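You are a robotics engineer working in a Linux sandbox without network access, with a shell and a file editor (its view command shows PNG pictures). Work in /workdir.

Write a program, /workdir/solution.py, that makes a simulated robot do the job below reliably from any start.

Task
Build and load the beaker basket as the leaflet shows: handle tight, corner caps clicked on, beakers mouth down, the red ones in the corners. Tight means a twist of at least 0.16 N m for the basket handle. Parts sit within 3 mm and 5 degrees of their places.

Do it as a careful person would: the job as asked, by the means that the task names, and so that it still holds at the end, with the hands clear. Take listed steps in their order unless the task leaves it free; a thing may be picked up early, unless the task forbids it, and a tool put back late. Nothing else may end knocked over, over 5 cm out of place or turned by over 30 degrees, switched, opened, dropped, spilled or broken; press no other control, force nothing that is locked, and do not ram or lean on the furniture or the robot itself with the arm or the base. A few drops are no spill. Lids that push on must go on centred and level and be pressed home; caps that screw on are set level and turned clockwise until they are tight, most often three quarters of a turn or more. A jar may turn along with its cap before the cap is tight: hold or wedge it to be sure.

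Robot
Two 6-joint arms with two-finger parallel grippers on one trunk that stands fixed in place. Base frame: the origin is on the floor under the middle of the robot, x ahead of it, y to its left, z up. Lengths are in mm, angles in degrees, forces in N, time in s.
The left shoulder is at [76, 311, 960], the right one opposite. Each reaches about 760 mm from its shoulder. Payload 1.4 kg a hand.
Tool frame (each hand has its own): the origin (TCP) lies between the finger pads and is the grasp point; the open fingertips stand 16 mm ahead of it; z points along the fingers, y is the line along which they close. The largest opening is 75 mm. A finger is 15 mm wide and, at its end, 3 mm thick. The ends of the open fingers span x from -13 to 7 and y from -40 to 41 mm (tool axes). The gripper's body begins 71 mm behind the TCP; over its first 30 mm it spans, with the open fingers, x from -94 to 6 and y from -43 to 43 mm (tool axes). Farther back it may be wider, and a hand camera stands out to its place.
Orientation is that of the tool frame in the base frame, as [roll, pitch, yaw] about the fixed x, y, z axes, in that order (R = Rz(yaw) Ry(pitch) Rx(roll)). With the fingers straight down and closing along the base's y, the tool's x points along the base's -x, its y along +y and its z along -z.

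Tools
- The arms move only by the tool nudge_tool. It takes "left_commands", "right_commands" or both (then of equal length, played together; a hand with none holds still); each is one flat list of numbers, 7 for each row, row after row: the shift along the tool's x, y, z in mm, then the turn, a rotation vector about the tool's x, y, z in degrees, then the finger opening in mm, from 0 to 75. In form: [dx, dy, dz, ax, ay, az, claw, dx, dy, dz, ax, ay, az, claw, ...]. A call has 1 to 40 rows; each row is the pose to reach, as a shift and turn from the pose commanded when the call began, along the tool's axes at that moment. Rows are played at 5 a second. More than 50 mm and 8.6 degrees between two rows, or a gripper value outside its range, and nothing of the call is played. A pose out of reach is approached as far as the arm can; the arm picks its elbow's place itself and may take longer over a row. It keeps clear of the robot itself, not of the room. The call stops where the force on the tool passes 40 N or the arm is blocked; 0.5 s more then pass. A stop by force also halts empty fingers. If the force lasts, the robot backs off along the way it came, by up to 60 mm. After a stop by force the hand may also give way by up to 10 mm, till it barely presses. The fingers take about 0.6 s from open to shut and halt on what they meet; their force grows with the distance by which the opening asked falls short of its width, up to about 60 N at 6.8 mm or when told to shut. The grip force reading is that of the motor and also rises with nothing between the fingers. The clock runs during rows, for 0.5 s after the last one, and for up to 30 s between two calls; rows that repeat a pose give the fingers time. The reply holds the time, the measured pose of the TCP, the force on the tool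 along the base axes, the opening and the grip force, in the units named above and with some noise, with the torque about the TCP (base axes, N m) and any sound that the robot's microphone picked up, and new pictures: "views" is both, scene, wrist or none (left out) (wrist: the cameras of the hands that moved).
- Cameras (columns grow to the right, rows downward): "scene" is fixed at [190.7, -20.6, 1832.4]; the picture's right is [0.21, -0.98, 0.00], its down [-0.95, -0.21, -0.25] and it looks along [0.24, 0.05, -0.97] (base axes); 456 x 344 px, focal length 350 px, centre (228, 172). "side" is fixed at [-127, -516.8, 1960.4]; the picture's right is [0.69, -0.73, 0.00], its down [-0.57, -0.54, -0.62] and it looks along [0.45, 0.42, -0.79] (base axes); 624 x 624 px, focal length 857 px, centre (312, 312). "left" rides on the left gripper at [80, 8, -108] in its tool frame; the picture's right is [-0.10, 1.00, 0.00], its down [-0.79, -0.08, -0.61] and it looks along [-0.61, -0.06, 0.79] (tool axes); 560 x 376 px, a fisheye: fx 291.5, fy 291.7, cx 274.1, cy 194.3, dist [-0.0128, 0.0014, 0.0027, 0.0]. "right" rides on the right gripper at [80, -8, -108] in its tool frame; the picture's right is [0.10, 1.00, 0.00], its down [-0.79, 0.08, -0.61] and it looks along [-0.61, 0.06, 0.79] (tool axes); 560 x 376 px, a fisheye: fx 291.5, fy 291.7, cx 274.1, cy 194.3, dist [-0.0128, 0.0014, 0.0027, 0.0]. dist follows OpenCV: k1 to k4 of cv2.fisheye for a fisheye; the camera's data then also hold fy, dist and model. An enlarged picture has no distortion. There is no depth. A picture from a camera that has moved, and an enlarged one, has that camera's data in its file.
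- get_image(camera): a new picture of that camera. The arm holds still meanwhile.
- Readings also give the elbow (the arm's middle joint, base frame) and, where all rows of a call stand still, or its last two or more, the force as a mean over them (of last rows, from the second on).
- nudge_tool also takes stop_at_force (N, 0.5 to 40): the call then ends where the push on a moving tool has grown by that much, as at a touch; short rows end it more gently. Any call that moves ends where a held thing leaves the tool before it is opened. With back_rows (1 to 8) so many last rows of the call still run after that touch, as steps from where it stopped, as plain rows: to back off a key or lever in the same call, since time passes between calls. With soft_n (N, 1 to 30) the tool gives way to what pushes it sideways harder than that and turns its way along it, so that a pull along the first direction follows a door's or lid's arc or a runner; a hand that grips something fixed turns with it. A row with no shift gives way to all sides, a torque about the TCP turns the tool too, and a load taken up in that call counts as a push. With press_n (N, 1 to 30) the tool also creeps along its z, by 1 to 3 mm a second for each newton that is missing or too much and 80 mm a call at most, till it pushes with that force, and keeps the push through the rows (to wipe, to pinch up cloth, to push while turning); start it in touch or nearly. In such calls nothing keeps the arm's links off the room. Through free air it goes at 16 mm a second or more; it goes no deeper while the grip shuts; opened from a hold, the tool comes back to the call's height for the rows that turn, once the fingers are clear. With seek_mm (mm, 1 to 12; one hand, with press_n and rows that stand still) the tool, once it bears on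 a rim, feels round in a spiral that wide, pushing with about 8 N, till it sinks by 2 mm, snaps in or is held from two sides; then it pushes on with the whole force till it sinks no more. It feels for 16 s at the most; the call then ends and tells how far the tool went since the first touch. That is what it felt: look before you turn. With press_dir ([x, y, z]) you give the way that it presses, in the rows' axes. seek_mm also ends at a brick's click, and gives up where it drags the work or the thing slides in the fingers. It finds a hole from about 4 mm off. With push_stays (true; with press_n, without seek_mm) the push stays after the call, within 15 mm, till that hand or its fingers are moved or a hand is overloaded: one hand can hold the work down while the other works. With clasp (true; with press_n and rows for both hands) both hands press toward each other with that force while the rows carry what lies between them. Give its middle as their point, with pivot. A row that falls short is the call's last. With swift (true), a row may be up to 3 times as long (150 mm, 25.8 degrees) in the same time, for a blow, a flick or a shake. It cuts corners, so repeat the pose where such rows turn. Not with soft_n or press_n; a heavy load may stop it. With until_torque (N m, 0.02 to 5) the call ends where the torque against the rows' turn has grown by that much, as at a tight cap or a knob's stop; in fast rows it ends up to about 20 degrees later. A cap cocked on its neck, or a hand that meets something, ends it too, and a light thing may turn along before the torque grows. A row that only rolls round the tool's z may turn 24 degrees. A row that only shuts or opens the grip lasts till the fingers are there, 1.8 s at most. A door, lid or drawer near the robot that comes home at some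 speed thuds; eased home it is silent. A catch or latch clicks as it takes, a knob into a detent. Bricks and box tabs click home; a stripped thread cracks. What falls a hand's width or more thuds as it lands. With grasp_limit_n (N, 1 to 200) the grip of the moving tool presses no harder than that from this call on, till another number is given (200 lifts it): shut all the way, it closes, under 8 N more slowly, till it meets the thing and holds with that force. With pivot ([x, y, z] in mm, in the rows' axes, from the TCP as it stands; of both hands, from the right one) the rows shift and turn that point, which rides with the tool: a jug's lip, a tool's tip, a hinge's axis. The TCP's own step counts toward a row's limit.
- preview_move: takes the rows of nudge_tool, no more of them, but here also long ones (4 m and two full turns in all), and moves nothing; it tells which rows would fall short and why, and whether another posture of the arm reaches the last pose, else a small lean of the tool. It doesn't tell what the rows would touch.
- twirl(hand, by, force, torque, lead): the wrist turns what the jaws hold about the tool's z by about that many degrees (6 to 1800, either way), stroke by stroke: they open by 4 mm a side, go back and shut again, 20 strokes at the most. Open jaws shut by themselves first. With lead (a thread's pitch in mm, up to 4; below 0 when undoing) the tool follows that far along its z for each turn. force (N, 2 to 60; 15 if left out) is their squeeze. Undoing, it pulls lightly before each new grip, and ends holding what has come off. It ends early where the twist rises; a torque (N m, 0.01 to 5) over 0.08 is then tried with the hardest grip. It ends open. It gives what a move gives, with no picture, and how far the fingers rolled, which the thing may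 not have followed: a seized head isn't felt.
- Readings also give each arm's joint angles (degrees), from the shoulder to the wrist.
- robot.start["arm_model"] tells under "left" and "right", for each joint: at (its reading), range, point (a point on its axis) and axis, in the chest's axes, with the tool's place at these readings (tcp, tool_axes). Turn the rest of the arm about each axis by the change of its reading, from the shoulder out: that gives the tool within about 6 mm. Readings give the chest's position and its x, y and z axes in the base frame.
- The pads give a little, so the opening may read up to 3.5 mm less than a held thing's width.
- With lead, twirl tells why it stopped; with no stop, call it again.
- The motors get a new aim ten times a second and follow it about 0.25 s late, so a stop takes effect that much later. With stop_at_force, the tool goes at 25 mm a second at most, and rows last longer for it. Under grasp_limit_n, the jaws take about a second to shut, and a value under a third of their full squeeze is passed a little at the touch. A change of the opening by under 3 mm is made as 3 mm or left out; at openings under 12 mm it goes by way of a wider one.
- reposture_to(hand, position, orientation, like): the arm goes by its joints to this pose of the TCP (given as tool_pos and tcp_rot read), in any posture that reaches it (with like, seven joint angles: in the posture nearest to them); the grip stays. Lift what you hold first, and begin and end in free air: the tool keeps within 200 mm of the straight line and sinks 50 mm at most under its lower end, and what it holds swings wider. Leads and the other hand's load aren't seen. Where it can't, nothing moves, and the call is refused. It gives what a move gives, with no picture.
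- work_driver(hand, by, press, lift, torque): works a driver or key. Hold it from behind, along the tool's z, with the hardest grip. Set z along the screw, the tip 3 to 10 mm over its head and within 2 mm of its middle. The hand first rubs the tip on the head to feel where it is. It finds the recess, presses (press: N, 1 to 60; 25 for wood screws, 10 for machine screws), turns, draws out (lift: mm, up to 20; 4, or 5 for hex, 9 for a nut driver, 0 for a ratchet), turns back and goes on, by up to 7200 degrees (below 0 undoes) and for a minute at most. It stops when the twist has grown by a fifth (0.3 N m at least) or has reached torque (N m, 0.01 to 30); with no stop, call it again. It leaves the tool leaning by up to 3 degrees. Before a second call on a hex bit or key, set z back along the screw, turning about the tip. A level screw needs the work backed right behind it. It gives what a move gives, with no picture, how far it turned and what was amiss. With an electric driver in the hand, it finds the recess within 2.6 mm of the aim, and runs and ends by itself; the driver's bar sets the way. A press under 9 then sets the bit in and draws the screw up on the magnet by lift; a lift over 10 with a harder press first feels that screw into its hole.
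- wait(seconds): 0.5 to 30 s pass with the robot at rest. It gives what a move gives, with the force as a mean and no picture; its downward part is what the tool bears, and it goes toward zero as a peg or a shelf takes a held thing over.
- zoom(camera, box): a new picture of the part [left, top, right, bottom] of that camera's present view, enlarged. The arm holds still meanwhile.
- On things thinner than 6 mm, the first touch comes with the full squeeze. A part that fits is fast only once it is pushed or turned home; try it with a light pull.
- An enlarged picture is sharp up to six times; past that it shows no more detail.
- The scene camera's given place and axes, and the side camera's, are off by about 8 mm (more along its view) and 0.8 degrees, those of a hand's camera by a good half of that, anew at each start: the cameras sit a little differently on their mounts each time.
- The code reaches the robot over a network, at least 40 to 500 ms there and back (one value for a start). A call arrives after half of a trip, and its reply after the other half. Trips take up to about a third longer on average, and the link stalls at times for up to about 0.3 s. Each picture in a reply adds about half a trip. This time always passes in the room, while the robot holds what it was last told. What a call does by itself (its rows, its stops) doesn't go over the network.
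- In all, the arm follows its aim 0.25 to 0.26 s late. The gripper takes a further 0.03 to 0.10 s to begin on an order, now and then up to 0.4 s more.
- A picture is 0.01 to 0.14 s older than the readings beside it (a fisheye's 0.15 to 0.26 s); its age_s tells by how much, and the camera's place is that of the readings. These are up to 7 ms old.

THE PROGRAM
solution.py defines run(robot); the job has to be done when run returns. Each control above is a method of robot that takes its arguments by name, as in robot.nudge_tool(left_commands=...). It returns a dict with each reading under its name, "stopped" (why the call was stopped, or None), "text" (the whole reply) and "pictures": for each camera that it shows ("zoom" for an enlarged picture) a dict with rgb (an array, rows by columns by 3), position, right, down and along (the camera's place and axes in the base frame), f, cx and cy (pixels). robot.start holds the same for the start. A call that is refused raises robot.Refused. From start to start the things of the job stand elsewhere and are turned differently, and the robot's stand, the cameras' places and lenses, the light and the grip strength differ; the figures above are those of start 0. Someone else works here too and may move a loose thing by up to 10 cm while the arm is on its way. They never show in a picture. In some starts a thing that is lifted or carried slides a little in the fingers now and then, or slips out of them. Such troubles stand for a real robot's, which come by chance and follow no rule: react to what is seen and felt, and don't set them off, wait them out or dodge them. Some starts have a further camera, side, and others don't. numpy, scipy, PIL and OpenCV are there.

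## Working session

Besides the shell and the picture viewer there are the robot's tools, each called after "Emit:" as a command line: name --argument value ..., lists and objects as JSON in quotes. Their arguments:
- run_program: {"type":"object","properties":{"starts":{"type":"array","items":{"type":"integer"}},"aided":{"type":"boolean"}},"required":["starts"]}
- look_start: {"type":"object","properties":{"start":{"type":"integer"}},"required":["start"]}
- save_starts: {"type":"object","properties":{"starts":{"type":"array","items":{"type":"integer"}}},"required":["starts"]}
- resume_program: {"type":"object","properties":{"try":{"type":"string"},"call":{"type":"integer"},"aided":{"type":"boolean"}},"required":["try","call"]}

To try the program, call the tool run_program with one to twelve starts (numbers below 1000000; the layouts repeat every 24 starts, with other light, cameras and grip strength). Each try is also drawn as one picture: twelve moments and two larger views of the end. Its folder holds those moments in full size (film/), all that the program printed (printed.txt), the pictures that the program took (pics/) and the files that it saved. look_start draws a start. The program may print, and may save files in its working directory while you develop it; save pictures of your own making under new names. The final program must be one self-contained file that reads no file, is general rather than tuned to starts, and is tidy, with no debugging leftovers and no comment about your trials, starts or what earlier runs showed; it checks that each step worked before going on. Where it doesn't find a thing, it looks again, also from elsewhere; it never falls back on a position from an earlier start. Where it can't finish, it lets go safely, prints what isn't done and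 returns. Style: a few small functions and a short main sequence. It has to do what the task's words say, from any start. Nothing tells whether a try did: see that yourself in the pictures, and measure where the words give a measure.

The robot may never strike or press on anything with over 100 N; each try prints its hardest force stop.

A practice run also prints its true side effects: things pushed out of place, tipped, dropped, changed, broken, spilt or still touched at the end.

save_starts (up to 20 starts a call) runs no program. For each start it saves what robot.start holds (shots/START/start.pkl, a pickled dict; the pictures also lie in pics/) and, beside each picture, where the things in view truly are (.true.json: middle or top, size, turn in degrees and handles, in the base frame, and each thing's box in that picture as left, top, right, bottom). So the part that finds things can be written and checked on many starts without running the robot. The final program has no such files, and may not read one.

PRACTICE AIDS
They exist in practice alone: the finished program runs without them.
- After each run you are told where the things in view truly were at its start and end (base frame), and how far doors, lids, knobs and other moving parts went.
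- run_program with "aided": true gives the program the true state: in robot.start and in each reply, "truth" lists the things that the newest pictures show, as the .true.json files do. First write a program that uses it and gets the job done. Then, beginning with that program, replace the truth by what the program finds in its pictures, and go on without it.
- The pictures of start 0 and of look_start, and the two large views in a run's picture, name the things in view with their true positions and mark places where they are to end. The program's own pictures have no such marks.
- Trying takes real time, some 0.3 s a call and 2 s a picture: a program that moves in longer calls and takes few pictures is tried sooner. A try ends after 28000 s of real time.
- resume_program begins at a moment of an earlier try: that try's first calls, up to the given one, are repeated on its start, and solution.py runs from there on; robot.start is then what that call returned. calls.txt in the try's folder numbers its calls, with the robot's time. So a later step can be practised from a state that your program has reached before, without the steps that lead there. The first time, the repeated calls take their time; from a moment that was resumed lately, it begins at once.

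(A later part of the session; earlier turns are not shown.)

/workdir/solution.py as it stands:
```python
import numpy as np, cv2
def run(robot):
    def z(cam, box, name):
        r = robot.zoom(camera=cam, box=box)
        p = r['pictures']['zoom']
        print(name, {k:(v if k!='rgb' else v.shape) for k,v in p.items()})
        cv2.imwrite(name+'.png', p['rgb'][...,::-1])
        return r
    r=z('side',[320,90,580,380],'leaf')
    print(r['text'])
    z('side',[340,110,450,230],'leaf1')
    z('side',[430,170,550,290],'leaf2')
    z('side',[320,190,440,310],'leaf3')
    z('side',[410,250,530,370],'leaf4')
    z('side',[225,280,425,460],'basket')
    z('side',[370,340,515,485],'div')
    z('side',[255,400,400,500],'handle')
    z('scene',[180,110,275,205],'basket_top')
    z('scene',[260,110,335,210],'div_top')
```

View /workdir/tmp/m0.png

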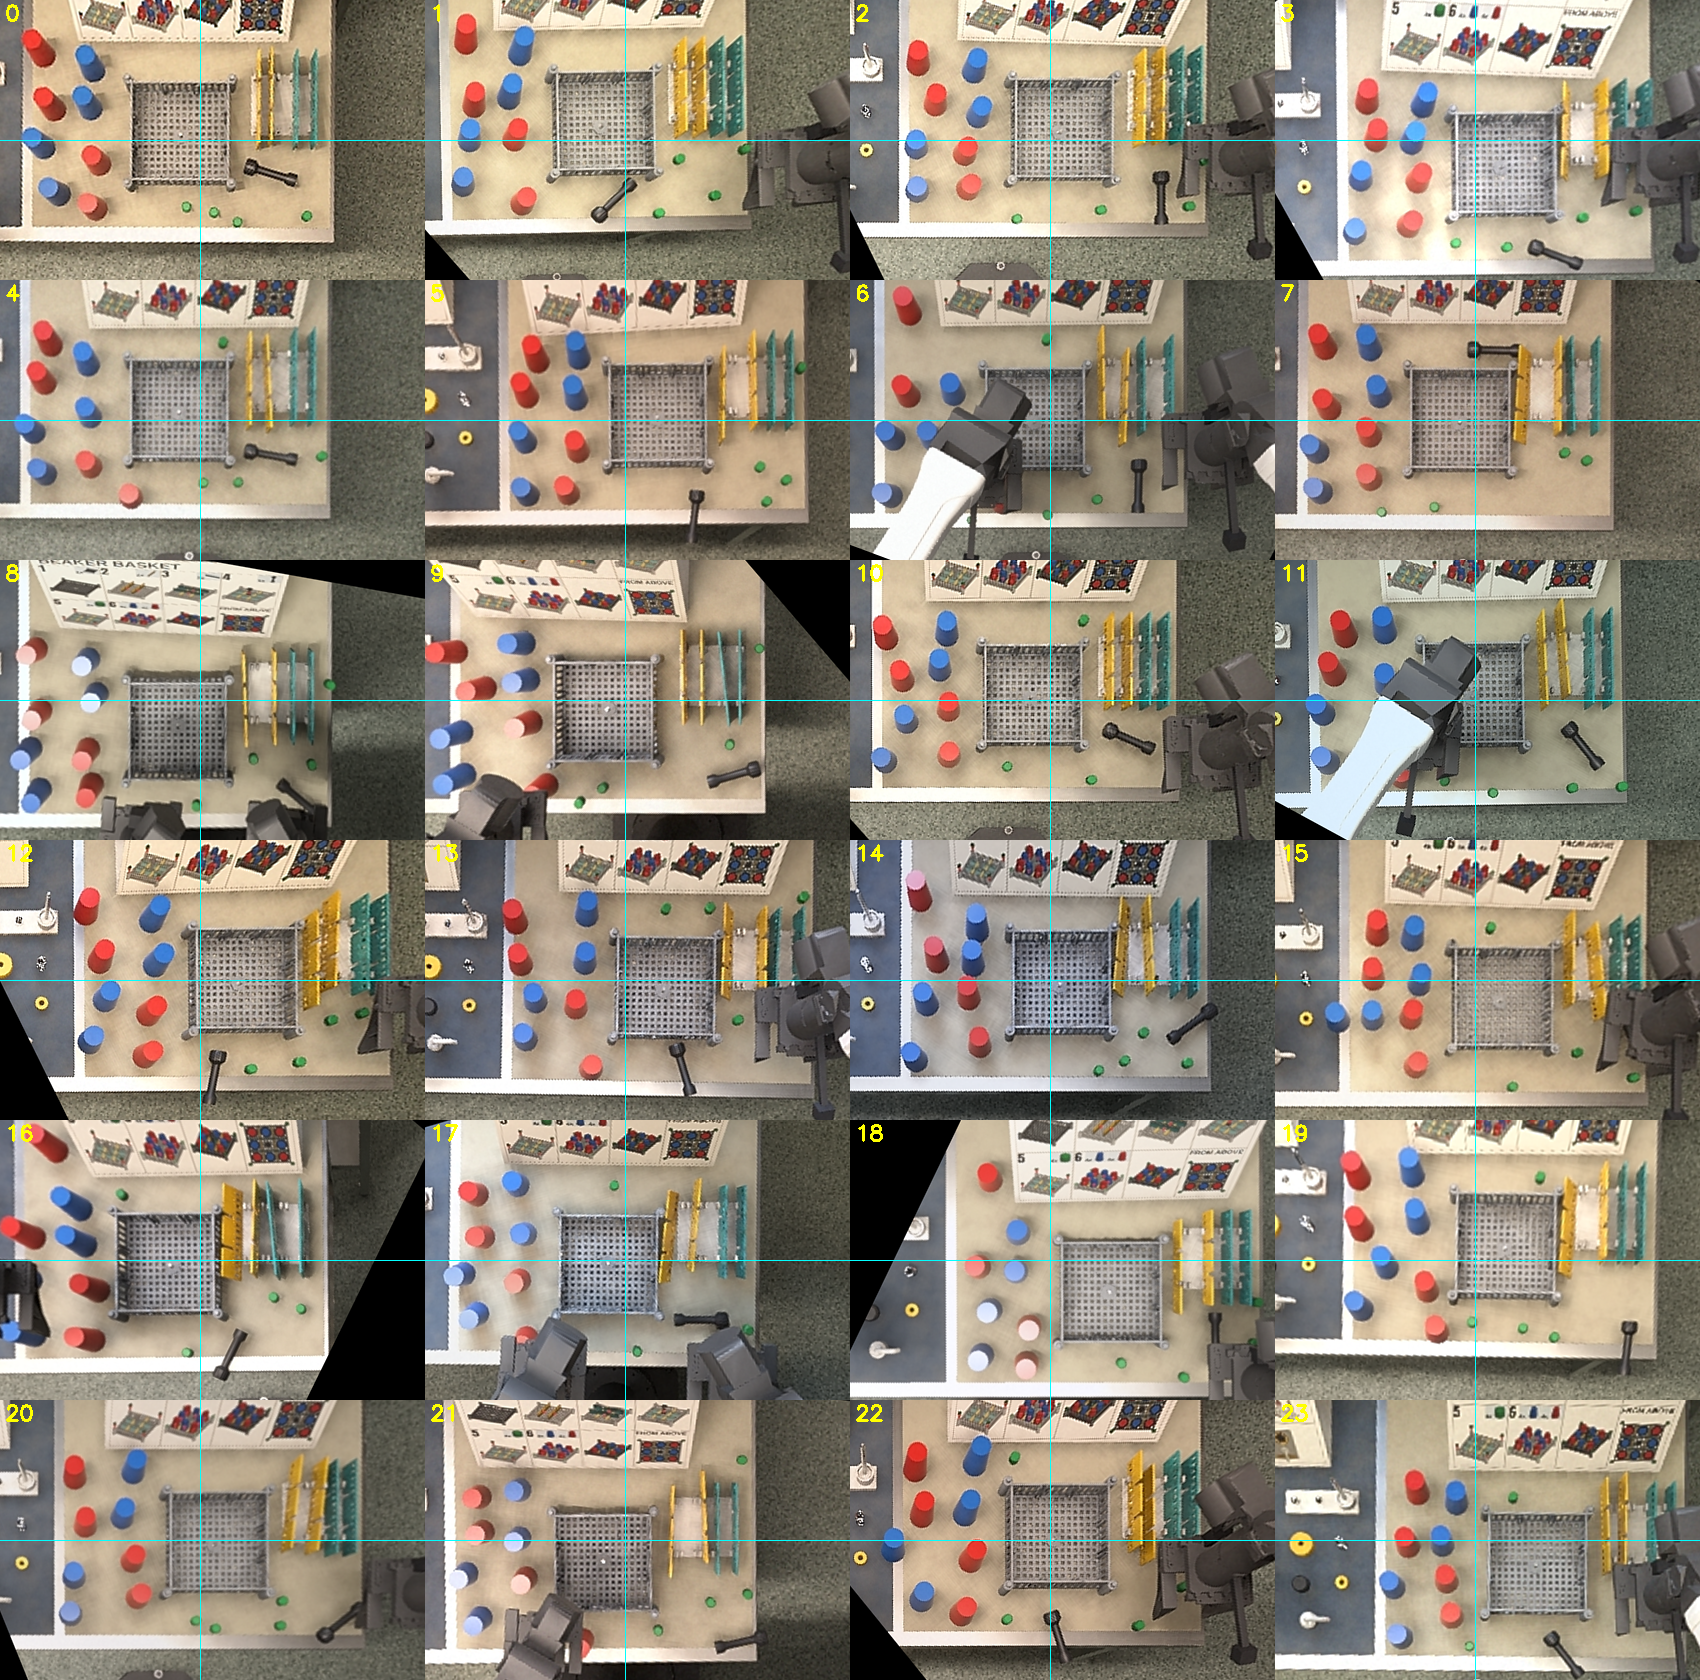

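```bash
cd /workdir; python3 - <<'E'
import json,glob
for i in range(24):
    T={}
    for f in glob.glob(f'/workdir/shots/{i}/pics/*.true.json'):
        for t in json.load(open(f))['things']:
            T[(t['name'],tuple(t['centre']))]=t
    print(i,[(t['tilt'],t['foot_top_z']) for k,t in T.items() if k[0]=='divider'][:3], [(t['tilt'],t['foot_top_z']) for k,t in T.items() if k[0]=='basket handle'])
E
mkdir -p dev; cat > dev/base.py <<'E'
import numpy as np, cv2, pickle, time
from scipy.spatial.transform import Rotation as Rot

def rot(v):
    return cv2.Rodrigues(np.radians(np.asarray(v, float)))[0]
def rotvec(R):
    return np.degrees(Rot.from_matrix(R).as_rotvec())
def pose(R=np.eye(3), p=(0, 0, 0)):
    T = np.eye(4); T[:3, :3] = R; T[:3, 3] = p
    return T
def inv(T):
    return pose(T[:3, :3].T, -T[:3, :3].T @ T[:3, 3])
def tool_of(r, side):
    return pose(Rot.from_euler('xyz', r[side + '_tcp_rot'], degrees=True).as_matrix(), r[side + '_tool_pos'])
DOWN = np.diag([-1., 1, -1])
def aim(yaw=0, tilt=0, lean=0):
    "yaw about vertical; tilt: fingers point away from the camera side; lean about the tool x"
    return rot([0, 0, yaw]) @ DOWN @ rot([0, -tilt, 0]) @ rot([lean, 0, 0])

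class Kin:
    def __init__(s, start, side):
        m = start['arm_model'][side]
        k = [0, 1, 3, 4, 5, 6]
        s.at = np.array(m['at'])[k]; s.range = np.array(m['range'])[k]
        s.pt = np.array(m['point'])[k] + start['chest position']
        s.ax = np.array(m['axis'])[k]; s.ax /= np.linalg.norm(s.ax, axis=1)[:, None]
        u, _, vt = np.linalg.svd(np.array(m['tool_axes']).T)
        s.T0 = pose(u @ vt, np.array(m['tcp']) + start['chest position'])
    def chain(s, q):
        T = np.eye(4); pts = []; axs = []
        for i in range(6):
            pts.append(T[:3, :3] @ s.pt[i] + T[:3, 3]); axs.append(T[:3, :3] @ s.ax[i])
            R = rot(s.ax[i] * (q[i] - s.at[i]))
            T = T @ pose(R, s.pt[i] - R @ s.pt[i])
        return T @ s.T0, np.array(pts), np.array(axs)
    def fk(s, q): return s.chain(q)[0]
    def jac(s, q):
        T, p, a = s.chain(q)
        return T, np.vstack([np.cross(a, T[:3, 3] - p).T * np.pi / 180, a.T])
    def ik(s, G, q=None):
        q = np.array(s.at if q is None else q, float)
        W = np.array([1, 1, 1, 4, 4, 4.])
        for it in range(60):
            T, J = s.jac(q)
            e = np.r_[G[:3, 3] - T[:3, 3], rotvec(G[:3, :3] @ T[:3, :3].T)] * W
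            if np.abs(e).max() < 0.05: break
            J = J * W[:, None]
            d = np.linalg.solve(J.T @ J + 0.1 * np.eye(6), J.T @ e)
            q = np.clip(q + d * min(1, 15 / np.abs(d).max()), s.range[:, 0], s.range[:, 1]); q[2] = max(q[2], 16)
        return q, np.abs(e).max()
E
python3 - <<'E'
import sys; sys.path.insert(0,'/workdir/dev')
from base import *
np.set_printoptions(precision=1,suppress=True,linewidth=200)
st=pickle.load(open('/workdir/shots/0/start.pkl','rb'))
for side in ('left','right'):
    K=Kin(st,side)
    T,p,a=K.chain([0,0,90,90,90,0]); print(T,p,a)
K=Kin(st,'right')
for P in [(520,20,800),(520,80,800),(560,-112,790),(560,-220,790)]:
  for yaw in (-90,0,45,90):
    print(P,yaw,[(t,K.ik(pose(aim(yaw,t),P))[0].round().astype(int).tolist()) for t in (-30,0,20,30,45) if K.ik(pose(aim(yaw,t),P))[1]<.5])
E
```

```text
0 [(0, [746.0, 798.0]), (0, [746.0, 798.0]), (0, [746.0, 798.0])] [(88, [739.0, 775.0])]
1 [(0, [746.0, 798.0]), (0, [746.0, 798.0]), (0, [746.0, 798.0])] [(88, [739.0, 775.0])]
2 [(0, [746.0, 798.0]), (0, [746.0, 798.0]), (0, [746.0, 798.0])] [(88, [739.0, 775.0])]
3 [(32, [742.0, 788.0]), (0, [746.0, 798.0]), (0, [746.0, 798.0])] [(87, [733.0, 778.0])]
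4 [(0, [742.0, 794.0]), (0, [746.0, 798.0]), (0, [746.0, 798.0])] [(88, [739.0, 775.0])]
5 [(0, [742.0, 794.0]), (0, [746.0, 798.0]), (0, [746.0, 798.0])] [(79, [721.0, 780.0])]
6 [(0, [742.0, 794.0]), (0, [746.0, 798.0]), (0, [746.0, 798.0])] [(88, [739.0, 775.0])]
7 [(32, [742.0, 791.0]), (0, [746.0, 798.0]), (0, [746.0, 798.0])] [(88, [739.0, 775.0])]
8 [(0, [742.0, 794.0]), (0, [746.0, 798.0]), (0, [746.0, 798.0])] [(88, [739.0, 775.0])]
9 [(0, [746.0, 798.0]), (0, [746.0, 798.0]), (0, [746.0, 798.0])] [(88, [739.0, 775.0])]
10 [(0, [746.0, 798.0]), (0, [746.0, 798.0]), (0, [746.0, 798.0])] [(88, [739.0, 775.0])]
11 [(0, [742.0, 794.0]), (0, [746.0, 798.0]), (0, [746.0, 798.0])] [(88, [739.0, 775.0])]
12 [(0, [742.0, 794.0]), (0, [746.0, 798.0]), (0, [746.0, 798.0])] [(81, [725.0, 780.0])]
13 [(31, [742.0, 788.0]), (0, [746.0, 798.0]), (0, [746.0, 798.0])] [(87, [737.0, 775.0])]
14 [(32, [742.0, 792.0]), (0, [746.0, 798.0]), (0, [746.0, 798.0])] [(88, [739.0, 775.0])]
15 [(0, [742.0, 794.0]), (3, [746.0, 798.0]), (0, [746.0, 798.0])] [(88, [735.0, 778.0])]
16 [(30, [742.0, 789.0]), (0, [746.0, 798.0]), (0, [746.0, 798.0])] [(89, [735.0, 775.0])]
17 [(30, [742.0, 792.0]), (0, [746.0, 798.0]), (0, [746.0, 798.0])] [(88, [739.0, 775.0])]
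18 [(0, [742.0, 794.0]), (0, [746.0, 798.0]), (0, [746.0, 798.0])] [(88, [739.0, 775.0])]
19 [(33, [742.0, 791.0]), (0, [746.0, 798.0]), (0, [746.0, 798.0])] [(80, [723.0, 780.0])]
20 [(0, [746.0, 798.0]), (3, [746.0, 798.0]), (0, [746.0, 798.0])] [(88, [739.0, 775.0])]
21 [(0, [742.0, 794.0]), (0, [746.0, 798.0]), (0, [746.0, 798.0])] [(89, [734.0, 776.0])]
22 [(0, [746.0, 798.0]), (0, [746.0, 798.0]), (0, [746.0, 798.0])] [(80, [723.0, 780.0])]
23 [(0, [742.0, 794.0]), (0, [746.0, 798.0]), (0, [746.0, 798.0])] [(86, [736.0, 775.0])]
[[  -1.     0.     0.   280.9]
 [   0.     1.     0.   299.9]
 [  -0.     0.    -1.  1043.8]
 [   0.     0.     0.     1. ]] [[  59.9  299.9  919.2]
 [  79.9  299.9  960.1]
 [  79.9  299.9 1224.1]
 [ 324.9  299.9 1284.1]
 [ 364.4  299.9 1210.1]
 [ 324.9  299.9 1174.8]] [[ 0.  0. -1.]
 [-0.  1.  0.]
 [-0.  1. -0.]
 [-0.  1.  0.]
 [ 1.  0. -0.]
 [ 0. -0.  1.]]
[[  -1.    -0.     0.   280.9]
 [  -0.     1.     0.  -300.1]
 [  -0.     0.    -1.  1043.8]
 [   0.     0.     0.     1. ]] [[  59.9 -300.1  919.2]
 [  79.9 -300.1  960.1]
 [  79.9 -300.1 1224.1]
 [ 324.8 -300.1 1284.1]
 [ 364.4 -300.1 1210.1]
 [ 324.9 -300.1 1174.8]] [[ 0.  0.  1.]
 [-0.  1.  0.]
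 [-0.  1. -0.]
 [-0.  1. -0.]
 [-1. -0.  0.]
 [ 0.  0. -1.]]
(520, 20, 800) -90 [(-30, [23, 61, 65, 41, 63, 117])]
(520, 20, 800) 0 [(20, [36, 75, 26, 63, 102, 34]), (30, [38, 60, 58, 38, 108, 34]), (45, [41, 51, 81, 11, 117, 31])]
(520, 20, 800) 45 [(20, [35, 70, 36, 54, 86, -10]), (30, [34, 56, 65, 29, 85, -10]), (45, [33, 47, 90, -1, 82, -9])]
(520, 20, 800) 90 [(30, [31, 67, 42, 54, 65, -55]), (45, [27, 59, 63, 33, 51, -54])]
(520, 80, 800) -90 []
(520, 80, 800) 0 [(45, [45, 61, 61, 23, 120, 36])]
(520, 80, 800) 45 [(30, [39, 68, 43, 40, 87, -5]), (45, [39, 54, 77, 5, 86, -5])]
(520, 80, 800) 90 [(45, [33, 67, 48, 37, 53, -48])]
(560, -112, 790) -90 [(-30, [8, 66, 57, 53, 60, 99]), (0, [16, 70, 37, 72, 90, 106])]
(560, -112, 790) 0 [(20, [21, 61, 56, 44, 97, 20]), (30, [22, 52, 76, 24, 101, 20]), (45, [24, 45, 97, -4, 107, 18])]
(560, -112, 790) 45 [(20, [20, 61, 56, 45, 82, -24]), (30, [18, 52, 75, 25, 77, -23]), (45, [16, 45, 96, -2, 70, -21])]
(560, -112, 790) 90 [(20, [19, 70, 37, 66, 71, -70]), (30, [16, 65, 48, 58, 61, -72]), (45, [11, 62, 58, 49, 46, -74])]
(560, -220, 790) -90 [(-30, [-5, 68, 53, 62, 60, 85]), (0, [4, 63, 53, 65, 90, 94]), (20, [11, 67, 43, 74, 110, 102]), (30, [14, 74, 31, 83, 119, 106])]
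(560, -220, 790) 0 [(20, [9, 53, 72, 36, 93, 9]), (30, [10, 45, 89, 17, 95, 9]), (45, [11, 39, 108, -12, 98, 8])]
(560, -220, 790) 45 [(20, [8, 54, 68, 41, 78, -35]), (30, [6, 48, 83, 25, 72, -35]), (45, [2, 42, 100, 1, 61, -33])]
(560, -220, 790) 90 [(0, [14, 68, 42, 70, 90, -76]), (20, [7, 62, 53, 62, 70, -82]), (30, [4, 62, 55, 61, 60, -85]), (45, [-1, 64, 55, 62, 45, -91])]
```

```bash
cd /workdir; cat > dev/explib.py <<'E'
LOG = []
np.set_printoptions(precision=2, suppress=True, linewidth=200)
class Arm:
    def __init__(s, robot, side):
        s.robot, s.side, s.K = robot, side, Kin(robot.start, side)
        s.r = robot.start; s.cmd = tool_of(s.r, side); s.claw = s.r[side + '_gripper_width']
    @property
    def T(s): return tool_of(s.r, s.side)
    @property
    def q(s): return np.array(s.r[s.side + '_joint angles'])[[0, 1, 3, 4, 5, 6]]
    def play(s, Ts, claw=None, tag='', **kw):
        if claw is not None: s.claw = claw
        rows = []
        for T in Ts:
            D = inv(s.cmd) @ T
            rows += list(D[:3, 3]) + list(rotvec(D[:3, :3])) + [s.claw]
        s.r = s.robot.nudge_tool(**{s.side + '_commands': [float(x) for x in rows]}, **kw)
        s.cmd = Ts[-1].copy()
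        LOG.append(dict(tag=tag, side=s.side, cmd=s.cmd, r=s.r))
        e = s.T[:3, 3] - s.cmd[:3, 3]
        print(tag, 't', s.r['clock'], 'cmd', s.cmd[:3, 3], 'err', e, rotvec(s.T[:3, :3] @ s.cmd[:3, :3].T), 'F', s.r[s.side + '_ft_force'], s.r[s.side + '_ft_torque'], 'w', s.r[s.side + '_gripper_width'], s.r['stopped'] or '')
        return s.r
    def go(s, G, claw=None, step=25, turn=5, hold=0, **kw):
        A = s.cmd; v = rotvec(G[:3, :3] @ A[:3, :3].T); d = G[:3, 3] - A[:3, 3]
        n = int(min(40 - hold, max(1, np.ceil(np.linalg.norm(d) / step), np.ceil(np.linalg.norm(v) / turn))))
        return s.play([pose(rot(v * k / n) @ A[:3, :3], A[:3, 3] + d * k / n) for k in range(1, n + 1)] + [G] * hold, claw, **kw)
    def rel(s, d=(0, 0, 0), v=(0, 0, 0), **kw):
        return s.go(pose(rot(v) @ s.cmd[:3, :3], s.cmd[:3, 3] + d), **kw)
def zoom(robot, cam, box, tag):
    r = robot.zoom(camera=cam, box=[int(b) for b in box]); LOG.append(dict(tag=tag, cam=cam, box=box, r=r))
    cv2.imwrite(tag + '.png', r['pictures']['zoom']['rgb'][..., ::-1]); return r
def image(robot, cam, tag):
    r = robot.get_image(camera=cam); LOG.append(dict(tag=tag, cam=cam, r=r))
    cv2.imwrite(tag + '.png', r['pictures'][cam]['rgb'][..., ::-1]); return r
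def proj(p, X):
    P = np.asarray(X, float) - p['position']; d = P @ p['along']
    return np.array([p['cx'] + p['f'] * (P @ p['right']) / d, p['cy'] + p['f'] * (P @ p['down']) / d])
def zoom_at(robot, cam, X, half, tag):
    c = proj(robot.start['pictures'][cam], X); return zoom(robot, cam, [*(c - half), *(c + half)], tag)
def run(robot):
    try: main(robot)
    finally: pickle.dump(dict(start=robot.start, log=LOG), open('log.pkl', 'wb'))
E
cat > dev/e1.py <<'E'
def main(robot):
    R = Arm(robot, 'right')
    r = R.go(pose(aim(0, 0), (400, -100, 950)), tag='a'); print(r['text'])
    image(robot, 'right', 'w0')
    zoom_at(robot, 'side', (400, -100, 1030), 110, 'g0')
    R.go(pose(aim(30, 0), (450, 0, 900)), tag='b'); image(robot, 'right', 'w1')
    r = zoom(robot, 'right', [180, 100, 380, 260], 'w1z'); print(r['text'], {k: v for k, v in r['pictures']['zoom'].items() if k != 'rgb'})
    zoom(robot, 'right', [0, 0, 560, 376], 'w1full')
    R.go(pose(aim(0, 30), (520, 20, 850)), tag='c', claw=0); image(robot, 'right', 'w2')
    zoom_at(robot, 'side', (450, 20, 900), 120, 'g1')
    zoom(robot, 'right', [220, 130, 340, 250], 'w2z')
    for k in range(3): R.rel(tag='still')
    for ax in range(3):
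        for sg in (1, -1):
            for k in range(6): R.rel(np.eye(3)[ax] * sg * 1.0, tag=f'ax{ax} {sg}')
    for sg in (1, -1):
        for k in range(5): R.rel(v=(0, 0, sg * .5), tag=f'yaw {sg}')
    R.go(pose(aim(90, 35), (490, 20, 850)), tag='d', claw=20); image(robot, 'right', 'w3')
    zoom_at(robot, 'side', (490, -40, 900), 120, 'g2')
    image(robot, 'scene', 's3')
E
cat dev/base.py dev/explib.py dev/e1.py > solution.py
```

```text
(no output)
```

Emit:
run_program --starts '[0]' --aided true

```text
start 0: the program ran to its end; ended at 52 s after 64 calls; force stops 0; side effects: none; picture: runs/005_start0/film.png
truly, at the start (base frame, mm): divider middle [560.0, -112.0, 772.0], turned 0.0 degrees; divider middle [565.0, -136.0, 772.0], turned 0.0 degrees; divider middle [560.0, -184.0, 772.0], turned 0.0 degrees; divider middle [560.0, -220.0, 772.0], turned 0.0 degrees; juice beaker middle [352.0, 212.0, 778.0], turned 92.0 degrees; juice beaker middle [381.0, 286.0, 778.0], turned 64.0 degrees; juice beaker middle [442.0, 205.0, 778.0], turned 89.0 degrees; juice beaker middle [475.0, 317.0, 778.0], turned 94.0 degrees; juice beaker middle [554.0, 222.0, 778.0], turned 85.0 degrees; juice beaker middle [551.0, 296.0, 778.0], turned 74.0 degrees; juice beaker middle [630.0, 217.0, 778.0], turned 91.0 degrees; juice beaker middle [660.0, 318.0, 778.0], turned 67.0 degrees; basket handle middle [421.0, -138.0, 757.0], turned -106.0 degrees; corner cap middle [344.0, -27.0, 751.0], turned -106.0 degrees; corner cap middle [325.0, -73.0, 751.0], turned 58.0 degrees; corner cap middle [355.0, 28.0, 751.0], turned 86.0 degrees
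truly, at the end (base frame, mm): divider middle [560.0, -112.0, 772.0], turned 0.0 degrees; divider middle [565.0, -136.0, 772.0], turned 0.0 degrees; divider middle [560.0, -184.0, 772.0], turned 0.0 degrees; divider middle [560.0, -220.0, 772.0], turned 0.0 degrees; juice beaker middle [352.0, 212.0, 778.0], turned 92.0 degrees; juice beaker middle [381.0, 286.0, 778.0], turned 64.0 degrees; juice beaker middle [442.0, 205.0, 778.0], turned 89.0 degrees; juice beaker middle [475.0, 317.0, 778.0], turned 94.0 degrees; juice beaker middle [554.0, 222.0, 778.0], turned 85.0 degrees; juice beaker middle [551.0, 296.0, 778.0], turned 74.0 degrees; juice beaker middle [630.0, 217.0, 778.0], turned 91.0 degrees; juice beaker middle [660.0, 318.0, 778.0], turned 67.0 degrees; basket handle middle [421.0, -138.0, 757.0], turned -106.0 degrees; corner cap middle [344.0, -27.0, 751.0], turned -106.0 degrees; corner cap middle [325.0, -73.0, 751.0], turned 58.0 degrees; corner cap middle [355.0, 28.0, 751.0], turned 86.0 degrees
24.2 -67.2  13. ] [ -0.57   1.08 -14.59] F [1.8, 1.3, -0.5] [0.01, 0.01, 0.03] w 0.0 
ax2 1 t 33.7 cmd [520.  20. 855.] err [-24.3 -67.   12.1] [ -0.57   1.08 -14.59] F [1.6, 1.4, -1.5] [0.03, 0.01, 0.02] w 0.0 
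ax2 1 t 34.6 cmd [520.  20. 856.] err [-24.4 -66.8  11.2] [ -0.57   1.08 -14.59] F [0.9, -0.5, -0.3] [0.03, 0.02, 0.0] w 0.0 
ax2 -1 t 35.4 cmd [520.  20. 855.] err [-24.1 -67.2  12.3] [ -0.57   1.08 -14.59] F [1.9, 0.0, -0.9] [0.02, -0.01, 0.02] w 0.0 
ax2 -1 t 36.2 cmd [520.  20. 854.] err [-24.1 -67.3  13.4] [ -0.57   1.08 -14.59] F [2.4, 1.7, -0.8] [0.0, 0.03, 0.0] w 0.0 
ax2 -1 t 36.9 cmd [520.  20. 853.] err [-24.1 -67.4  14.4] [ -0.57   1.08 -14.59] F [3.2, 2.5, 0.1] [-0.03, 0.01, 0.01] w 0.0 
ax2 -1 t 37.7 cmd [520.  20. 852.] err [-24.4 -66.9  15.3] [ -0.57   1.08 -14.59] F [3.0, 1.6, 0.0] [0.01, 0.03, 0.03] w 0.0 
ax2 -1 t 38.5 cmd [520.  20. 851.] err [-24.5 -67.2  15.8] [ -0.64   1.19 -14.64] F [2.6, 1.9, 0.7] [0.01, 0.06, 0.0] w 0.0 
ax2 -1 t 39.3 cmd [520.  20. 850.] err [-24.5 -66.8  16.8] [ -0.56   1.18 -14.59] F [2.3, 1.7, 1.3] [0.02, 0.05, 0.03] w 0.0 
yaw 1 t 40.0 cmd [520.  20. 850.] err [-26.5 -67.5  13.1] [ -0.73   1.3  -14.99] F [2.7, 1.7, 0.7] [-0.03, 0.05, 0.0] w 0.0 
yaw 1 t 40.8 cmd [520.  20. 850.] err [-25.5 -67.   12.9] [ -0.58   1.08 -15.49] F [2.6, 1.3, -0.2] [-0.01, 0.0, 0.01] w 0.0 
yaw 1 t 41.6 cmd [520.  20. 850.] err [-24.  -67.7  12.9] [ -0.61   0.87 -15.59] F [3.4, 2.8, -0.7] [0.02, 0.04, -0.03] w 0.0 
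yaw 1 t 42.5 cmd [520.  20. 850.] err [-23.9 -68.6  13.1] [ -0.96   1.   -15.39] F [1.7, 2.2, 0.1] [-0.03, 0.01, -0.02] w 0.0 
yaw 1 t 43.3 cmd [520.  20. 850.] err [-23.6 -68.2  12.9] [ -0.98   0.79 -15.59] F [2.8, 1.6, -0.2] [-0.01, -0.03, -0.04] w 0.0 
yaw -1 t 44.1 cmd [520.  20. 850.] err [-23.6 -67.9  12.8] [ -1.07   0.8  -14.94] F [2.6, 2.1, -0.1] [-0.02, -0.05, -0.03] w 0.0 
yaw -1 t 44.8 cmd [520.  20. 850.] err [-24.5 -68.6  13.3] [ -0.97   0.8  -14.59] F [2.1, 2.4, 0.4] [-0.04, -0.02, 0.03] w 0.0 
yaw -1 t 45.6 cmd [520.  20. 850.] err [-24.5 -68.4  13.3] [ -0.98   0.7  -14.09] F [0.3, -0.9, -0.9] [0.0, -0.03, 0.06] w 0.0 
yaw -1 t 46.4 cmd [520.  20. 850.] err [-24.9 -68.8  13.2] [ -0.96   0.81 -13.89] F [-0.9, 0.8, -0.5] [0.0, -0.02, 0.0] w 0.0 
yaw -1 t 47.4 cmd [520.  20. 850.] err [-25.1 -68.2  13.2] [ -0.7    0.79 -13.74] F [-0.1, -0.4, -0.6] [-0.04, 0.01, 0.05] w 0.0 
d t 51.8 cmd [490.  20. 850.] err [-22.2 -58.6  24.3] [  0.13  -0.52 -16.64] F [-1.4, -0.1, -0.8] [-0.01, -0.02, -0.03] w 20.1
```

```bash
cd /workdir; head -c 6500 runs/005_start0/printed.txt | cut -c1-260
```

```text
a t 3.8 cmd [ 400. -100.  950.] err [ 0.3 -2.9  0. ] [ 1.01 -0.99  0.91] F [-2.5, -0.6, -0.4] [0.0, -0.01, 0.03] w 75.0 
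clock: 3.8
left_tool_pos: [259.0, 469.4, 961.9]
left_tcp_rot: [179.8, -0.2, -179.7]
left_ft_force: [-0.4, 0.9, 0.0]
left_ft_torque: [0.01, 0.01, 0.01]
left_gripper_width: 75.0
left_grip_force: 0.0
left_joint angles: [-34.8, 5.5, 0.0, 103.0, 71.6, 90.3, -34.4]
left_elbow: [97.1, 326.0, 1223.0]
right_tool_pos: [400.3, -102.9, 950.0]
right_tcp_rot: [179.0, 1.0, -179.1]
right_ft_force: [-2.5, -0.6, -0.4]
right_ft_torque: [0.0, -0.01, 0.03]
right_gripper_width: 75.0
right_grip_force: 0.1
right_joint angles: [27.1, 36.0, 0.0, 63.8, 78.9, 89.6, 26.1]
right_elbow: [215.9, -220.2, 1173.9]
right joints allow a turn about the tool's z of: [90.0, -150.0]
chest position: [-0.1, -0.1, 960.1]
chest axes: [[1.0, 0.0, 0.0], [0.0, 1.0, 0.0], [0.0, 0.0, 1.0]]
b t 5.4 cmd [450.   0. 900.] err [-24.6 -49.2  26.2] [  1.03  -0.67 -15.79] F [-3.8, -2.0, -1.0] [0.01, -0.05, -0.01] w 75.0 
2.58 times; it has an f, cx and cy of its own {'position': array([ 348.7,  -78.5, 1033.1]), 'right': array([-0.34,  0.94,  0.01]), 'down': array([0.74, 0.26, 0.62]), 'along': array([ 0.58,  0.22, -0.78]), 'f': 751.9, 'cx': 261.7, 'cy': 322.0, 'age_s': 0.194}
c t 8.2 cmd [520.  20. 850.] err [-28.1 -71.4  14.2] [ -1.18   2.95 -13.41] F [2.3, 1.4, 0.7] [0.02, 0.03, 0.03] w 0.0 
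still t 9.3 cmd [520.  20. 850.] err [-23.6 -70.6  14.9] [ -0.87   1.52 -14.49] F [2.7, 1.5, 1.3] [0.0, 0.04, 0.03] w 0.0 
still t 10.1 cmd [520.  20. 850.] err [-23.7 -70.5  14.9] [ -0.87   1.52 -14.49] F [2.8, 1.7, 0.4] [-0.01, 0.04, 0.01] w 0.0 
still t 10.9 cmd [520.  20. 850.] err [-23.8 -70.5  14.9] [ -0.87   1.52 -14.49] F [2.8, 0.8, -0.3] [-0.01, 0.03, 0.03] w 0.0 
ax0 1 t 11.7 cmd [521.  20. 850.] err [-24.8 -70.5  14.8] [ -0.87   1.52 -14.49] F [2.8, 1.0, 0.1] [0.01, 0.04, 0.02] w 0.0 
ax0 1 t 12.5 cmd [522.  20. 850.] err [-25.5 -70.7  14.9] [ -0.87   1.52 -14.49] F [0.8, 1.9, 1.1] [0.05, 0.04, 0.03] w 0.0 
ax0 1 t 13.2 cmd [523.  20. 850.] err [-26.5 -70.7  14.9] [ -0.87   1.52 -14.49] F [1.9, 1.1, -0.5] [0.01, 0.0, 0.03] w 0.0 
ax0 1 t 14.0 cmd [524.  20. 850.] err [-27.3 -70.9  14.9] [ -0.87   1.52 -14.49] F [1.4, 0.2, -0.4] [-0.02, -0.01, 0.02] w 0.0 
ax0 1 t 14.8 cmd [525.  20. 850.] err [-28.2 -71.1  14.9] [ -0.87   1.52 -14.59] F [-0.5, -0.7, 0.2] [0.0, 0.01, -0.02] w 0.0 
ax0 1 t 15.6 cmd [526.  20. 850.] err [-29.  -71.6  15.2] [ -0.87   1.52 -14.59] F [-1.0, -0.7, 0.0] [0.01, -0.02, 0.02] w 0.0 
ax0 -1 t 16.4 cmd [525.  20. 850.] err [-28.1 -71.1  15.3] [ -0.87   1.52 -14.59] F [-0.2, -0.5, -0.3] [-0.01, 0.04, 0.03] w 0.0 
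ax0 -1 t 17.1 cmd [524.  20. 850.] err [-27.3 -70.8  15.4] [ -0.88   1.42 -14.49] F [-0.1, 0.8, -0.8] [-0.01, 0.03, 0.0] w 0.0 
ax0 -1 t 17.9 cmd [523.  20. 850.] err [-26.4 -70.5  15.5] [ -0.8    1.41 -14.44] F [1.2, 0.0, -0.3] [0.01, 0.04, 0.0] w 0.0 
ax0 -1 t 18.7 cmd [522.  20. 850.] err [-25.4 -70.4  15.5] [ -0.8    1.41 -14.44] F [1.8, -0.2, -1.0] [0.03, 0.03, 0.01] w 0.0 
ax0 -1 t 19.5 cmd [521.  20. 850.] err [-24.4 -70.3  15.6] [ -0.8    1.41 -14.44] F [0.1, 1.2, -0.6] [0.0, 0.02, 0.02] w 0.0 
ax0 -1 t 20.2 cmd [520.  20. 850.] err [-23.5 -70.2  15.7] [ -0.8    1.41 -14.54] F [2.2, 0.6, -0.9] [0.01, 0.05, 0.03] w 0.0 
ax1 1 t 21.0 cmd [520.  21. 850.] err [-24.2 -70.   15.8] [ -0.71   1.4  -14.39] F [1.8, 1.9, 0.9] [-0.01, 0.03, 0.06] w 0.0 
ax1 1 t 21.8 cmd [520.  22. 850.] err [-24.4 -70.2  15.7] [ -0.72   1.3  -14.49] F [0.6, 0.5, 0.3] [-0.04, 0.01, 0.04] w 0.0 
ax1 1 t 22.6 cmd [520.  23. 850.] err [-24.5 -70.8  15.7] [ -0.72   1.3  -14.49] F [0.0, 0.1, -0.7] [-0.02, 0.05, 0.04] w 0.0 
ax1 1 t 23.4 cmd [520.  24. 850.] err [-24.6 -71.5  15.8] [ -0.72   1.3  -14.49] F [-0.5, -1.1, -1.2] [0.02, 0.04, 0.02] w 0.0 
ax1 1 t 24.4 cmd [520.  25. 850.] err [-24.7 -72.1  15.8] [ -0.63   1.29 -14.44] F [-0.2, -0.9, -0.7] [0.0, 0.02, 0.04] w 0.0 
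ax1 1 t 25.1 cmd [520.  26. 850.] err [-24.4 -71.6  17. ] [ -0.57   1.08 -14.49] F [-2.2, -1.6, -0.2] [-0.01, 0.0, 0.03] w 0.0 
ax1 -1 t 25.9 cmd [520.  25. 850.] err [-24.4 -70.5  17.2] [ -0.48   1.07 -14.44] F [-0.9, -1.6, -0.3] [0.01, 0.05, 0.03] w 0.0 
ax1 -1 t 26.7 cmd [520.  24. 850.] err [-24.3 -69.5  17.3] [ -0.48   1.07 -14.44] F [0.2, 0.1, 0.2] [0.0, 0.03, 0.03] w 0.0 
ax1 -1 t 27.5 cmd [520.  23. 850.] err [-24.2 -68.6  17.4] [ -0.48   1.07 -14.44] F [0.1, 0.5, -0.7] [0.01, 0.02, -0.03] w 0.0 
ax1 -1 t 28.3 cmd [520.  22. 850.] err [-24.  -67.9  17.4] [ -0.48   1.07 -14.54] F [1.1, 0.1, 0.6] [0.01, 0.02, 0.05] w 0.0 
ax1 -1 t 29.1 cmd [520.  21. 850.] err [-23.7 -67.4  17.4] [ -0.48   1.07 -14.54] F [2.1, 1.4, 0.0] [-0.03, 0.02, 0.04] w 0.0 
ax1 -1 t 29.9 cmd [520.  20. 850.] err [-24.  -67.   16.9] [ -0.57   1.08 -14.59] F [2.7, 1.8, 0.1] [-0.01, 0.01, 0.0] w 0.0 
ax2 1 t 30.6 cmd [520.  20. 851.] err [-24.3 -66.9  15.7] [ -0.56   1.18 -14.59] F [2.0, 0.8, 0.4] [0.04, 0.01, 0.03] w 0.0 
ax2 1 t 31.4 cmd [520.  20. 852.] err [-24.2 -67.1  14.9] [ -0.57   1.08 -14.59] F [2.6, 2.1, 0.3] [-0.02, 0.01, 0.01] w 0.0 
ax2 1 t 32.2 cmd [520.  20. 853.] err [-24.5 -66.8  13.9] [ -0.57   1.08 -14.59] F [2.9, 1.7, 0.6] [0.01, 0.0, -0.02] w 0.0 
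ax2 1 t 33.0 cmd [520.  20. 854.] err [-24.2 -67.2  13. ] [ -0.57   1.08 -14.59] F [1.8, 1.3, -0.5] [0.01, 0.01, 0.03] w 0.0 
ax2 1 t 33.7 cmd [520.  20. 855.] err [-24.3 -67.   12.1] [ -0.57   1.08 -14.59] F [1.6, 1.4, -1.5] [0.03, 0.01, 0.02] w 0.0 
ax2 1 t 34.6 cmd [520.  20. 856.] err [-24.4 -66.8  11.2] [ -0.57   1.08 -14.59] F [0.9, -0.5, -0.3] [0.03, 0.02, 0.0] w 0.0 
ax2 -1 t 35.4 cmd [520.  20. 855.] err [-24.1 -67.2  12.3] [ -0.57   1.08 -14.59] F [1.9, 0.0, -0.9] [0.02, -0.01, 0.02] w 0.0 
ax2 -1 t 36.2 cmd [520.  20. 854.] err [-24.1 -67.3  13.4] [ -0.57   1.08 -14.59] F [2.4, 1.7, -0.8] [0.0, 0.03, 0.0] w 0.0 
ax2 -1 t 36.9 cmd [520.  20. 853.] err [-24.1 -67.4  14.4] [ -0.57   1.08 -14.59] F [3.2, 2.5, 0.1] [-0.03, 0.01, 0.01] w 0.0 
ax2 -1 t 37.7 cmd [520.  20. 852.] err [-24.4 -66.9  15.3] [ -0.57   1.08 -14.59] F [3.0, 1.6, 0.0] [0.01, 0.03, 0.03] w 0.0 
ax2 -1 t 38.5 cmd [520.  20. 851.] err [-24.5 -67.2  15.8] [ -0.64   1.19 -14.64] F [2.6, 1.9, 0.7] [0.01, 0.06, 0.0] w 0.0 
ax2 -1 t 39.3 cmd [520.  20. 850.] err [-24.5 -66.8  16.8] [ -0.56   1.18 -14.59] F [2.3, 1.7, 1.3] [0.02, 0.05, 0.03] w 0.0 
yaw 1 t 40.0 cmd [520.  20. 850.] err [-26.5 -67.5  13.1] [ -0.73   1.3  -14.99] F [2.7, 1.7, 0.7] [-0.03, 0.05, 0.0] w 0.0 
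yaw 1 t 40.8 cmd [520.  20. 850.] err [-25.5 -67.   12.9] [ -0.58
```

```bash
cd /workdir; cat > dev/tile.py <<'E'
import sys,cv2,numpy as np
# tile.py out cols cellw files...
out,cols,w=sys.argv[1],int(sys.argv[2]),int(sys.argv[3]); ims=[]
for f in sys.argv[4:]:
    im=cv2.imread(f)
    if im is None: print('missing',f); continue
    im=cv2.resize(im,(w,int(im.shape[0]*w/im.shape[1])),interpolation=cv2.INTER_AREA if w<im.shape[1] else cv2.INTER_CUBIC)
    cv2.putText(im,f.split('/')[-1][:-4],(3,14),0,0.45,(0,255,255),1); ims.append(im)
rows=[]
for i in range(0,len(ims),cols):
    r=ims[i:i+cols]; h=max(x.shape[0] for x in r)
    r=[np.pad(x,((0,h-x.shape[0]),(0,0),(0,0))) for x in r]+[np.zeros((h,w,3),'u1')]*(cols-len(r))
    rows.append(np.hstack(r))
cv2.imwrite(out,np.vstack(rows))
E
cd runs/005_start0; python3 ../../dev/tile.py ../../tmp/a.png 3 560 w0.png w1.png w1z.png w1full.png w2.png w3.png g0.png g1.png g2.png
```

```text
(no output)
```

View /workdir/tmp/a.png

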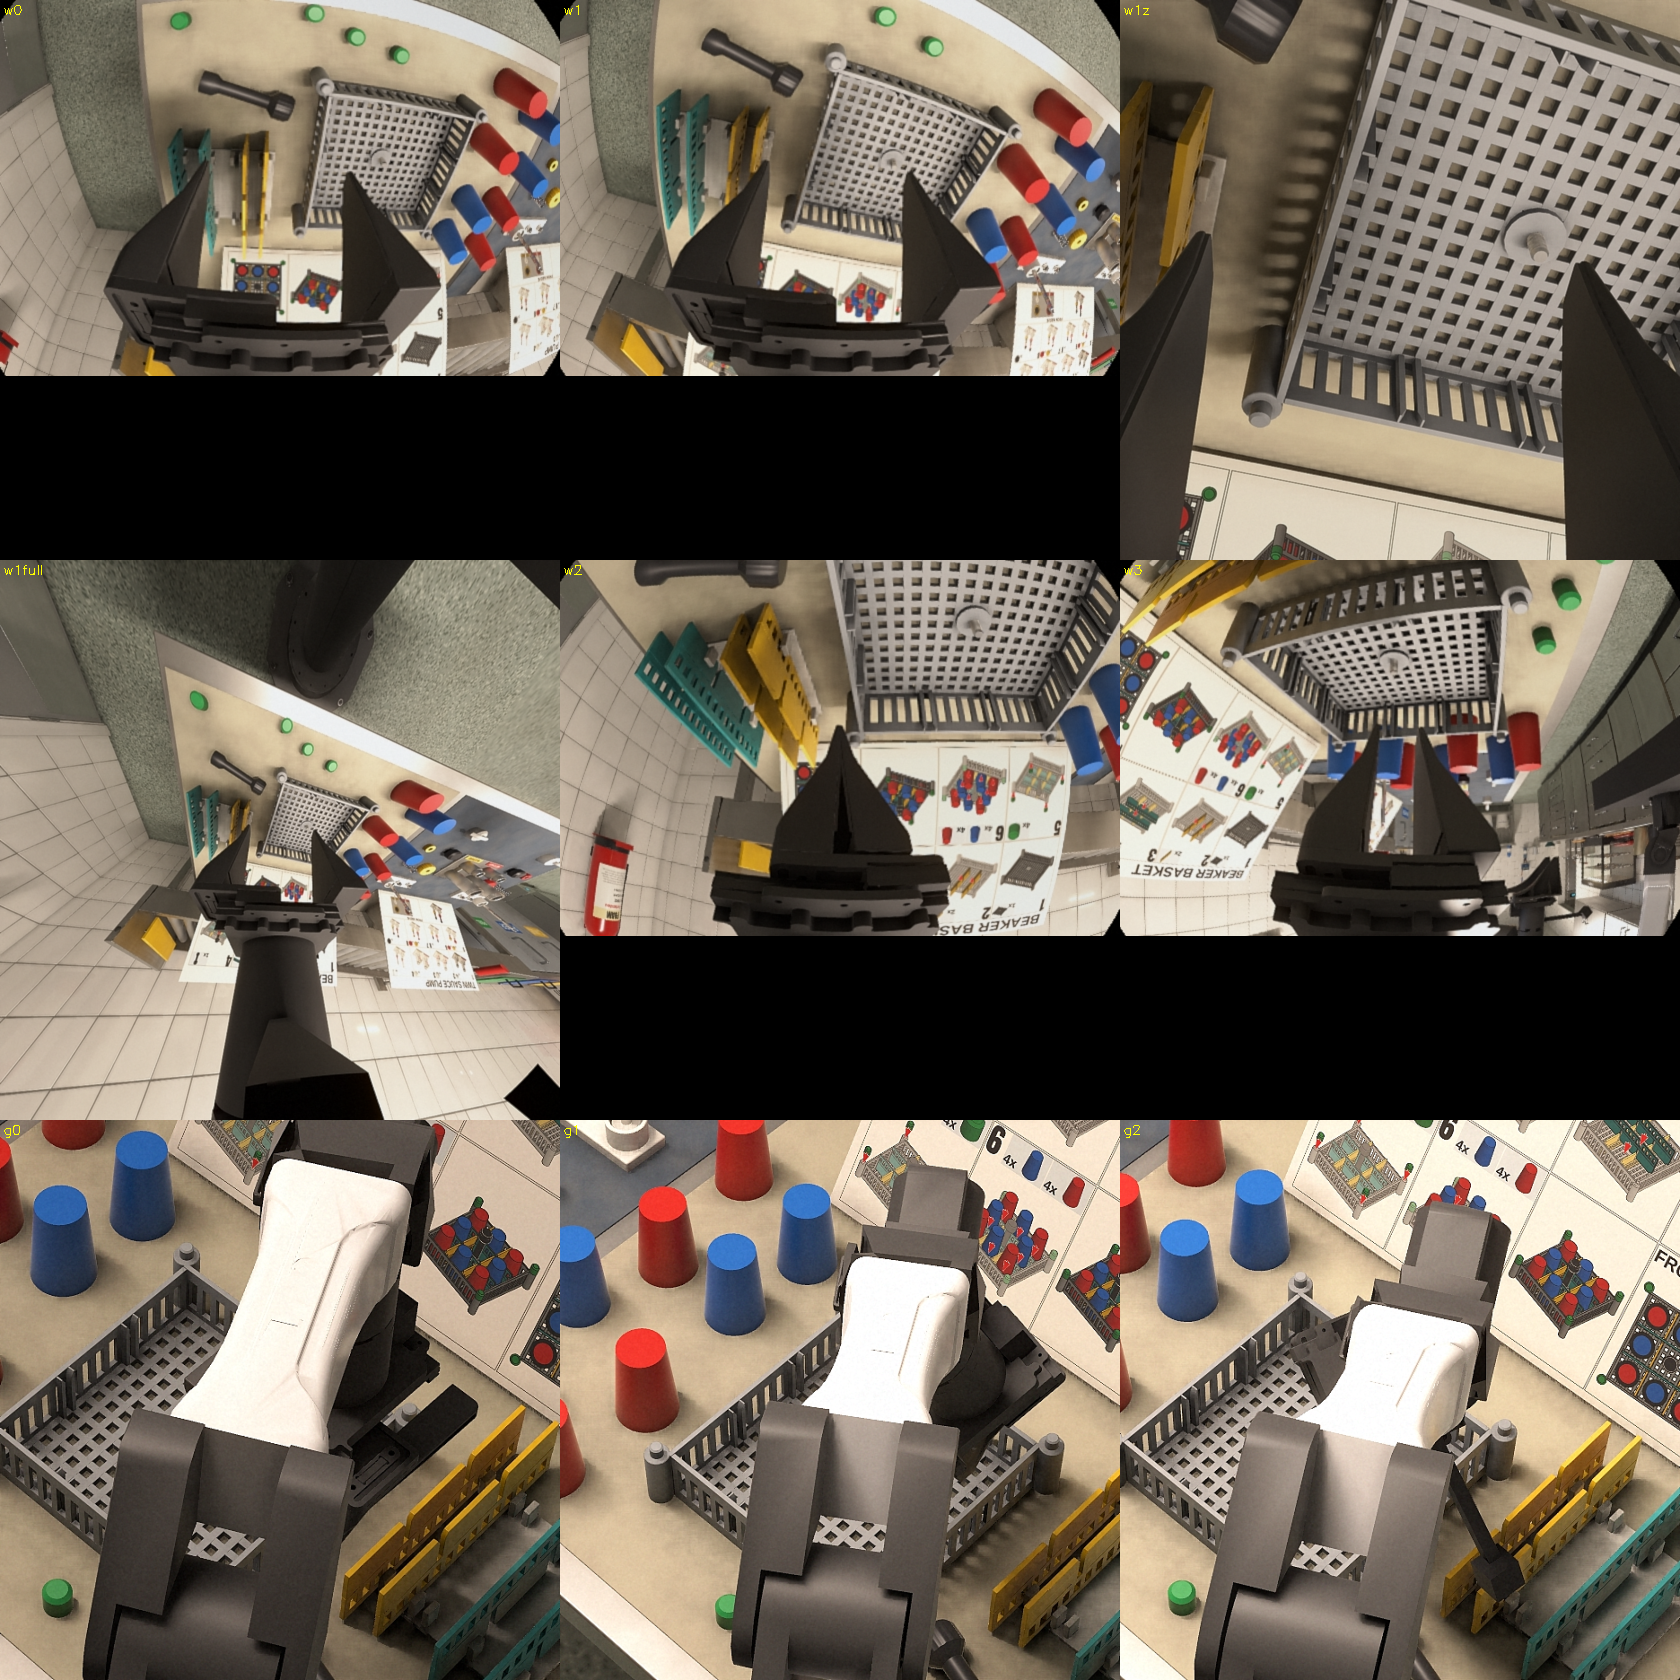

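```bash
cd /workdir; python3 - <<'E'
import sys; sys.path.insert(0,'/workdir/dev')
from base import *
np.set_printoptions(precision=4,suppress=True,linewidth=200)
L=pickle.load(open('runs/005_start0/log.pkl','rb')); K=Kin(L['start'],'right')
for e in L['log'][:12]+L['log'][-3:]:
    r=e['r']; q=np.array(r['right_joint angles'])[[0,1,3,4,5,6]]; T=tool_of(r,'right'); F=K.fk(q)
    print(e['tag'],q,(F-T)[:3,3].round(2),rotvec(F[:3,:3]@T[:3,:3].T).round(2), list(r['pictures']))
    for c,p in r['pictures'].items():
        if c=='right' or e.get('cam')=='right':
            C=pose(np.array([p['right'],p['down'],p['along']]).T,p['position']); print('   ',(inv(T)@C)[:3].T.ravel(),p['f'],p['cx'],p['cy'],e.get('box'))
print(L['log'][3]['r']['text'][-400:]); print(L['log'][5]['r']['text']); print(L['log'][3]['r'].keys())
E
cat runs/005_start0/calls.txt | head -8 | cut -c1-200
```

```text
a [27.1 36.  63.8 78.9 89.6 26.1] [-0.1  -0.03  0.09] [-0.06  0.01  0.1 ] []
1 3.8 s nudge_tool
2 3.9 s get_image
3 4.0 s zoom
4 5.4 s nudge_tool
5 5.5 s get_image
6 5.6 s zoom
7 5.7 s zoom
8 8.2 s nudge_toolTraceback (most recent call last):
  File "<stdin>", line 6, in <module>
KeyError: 'right_joint angles'
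```

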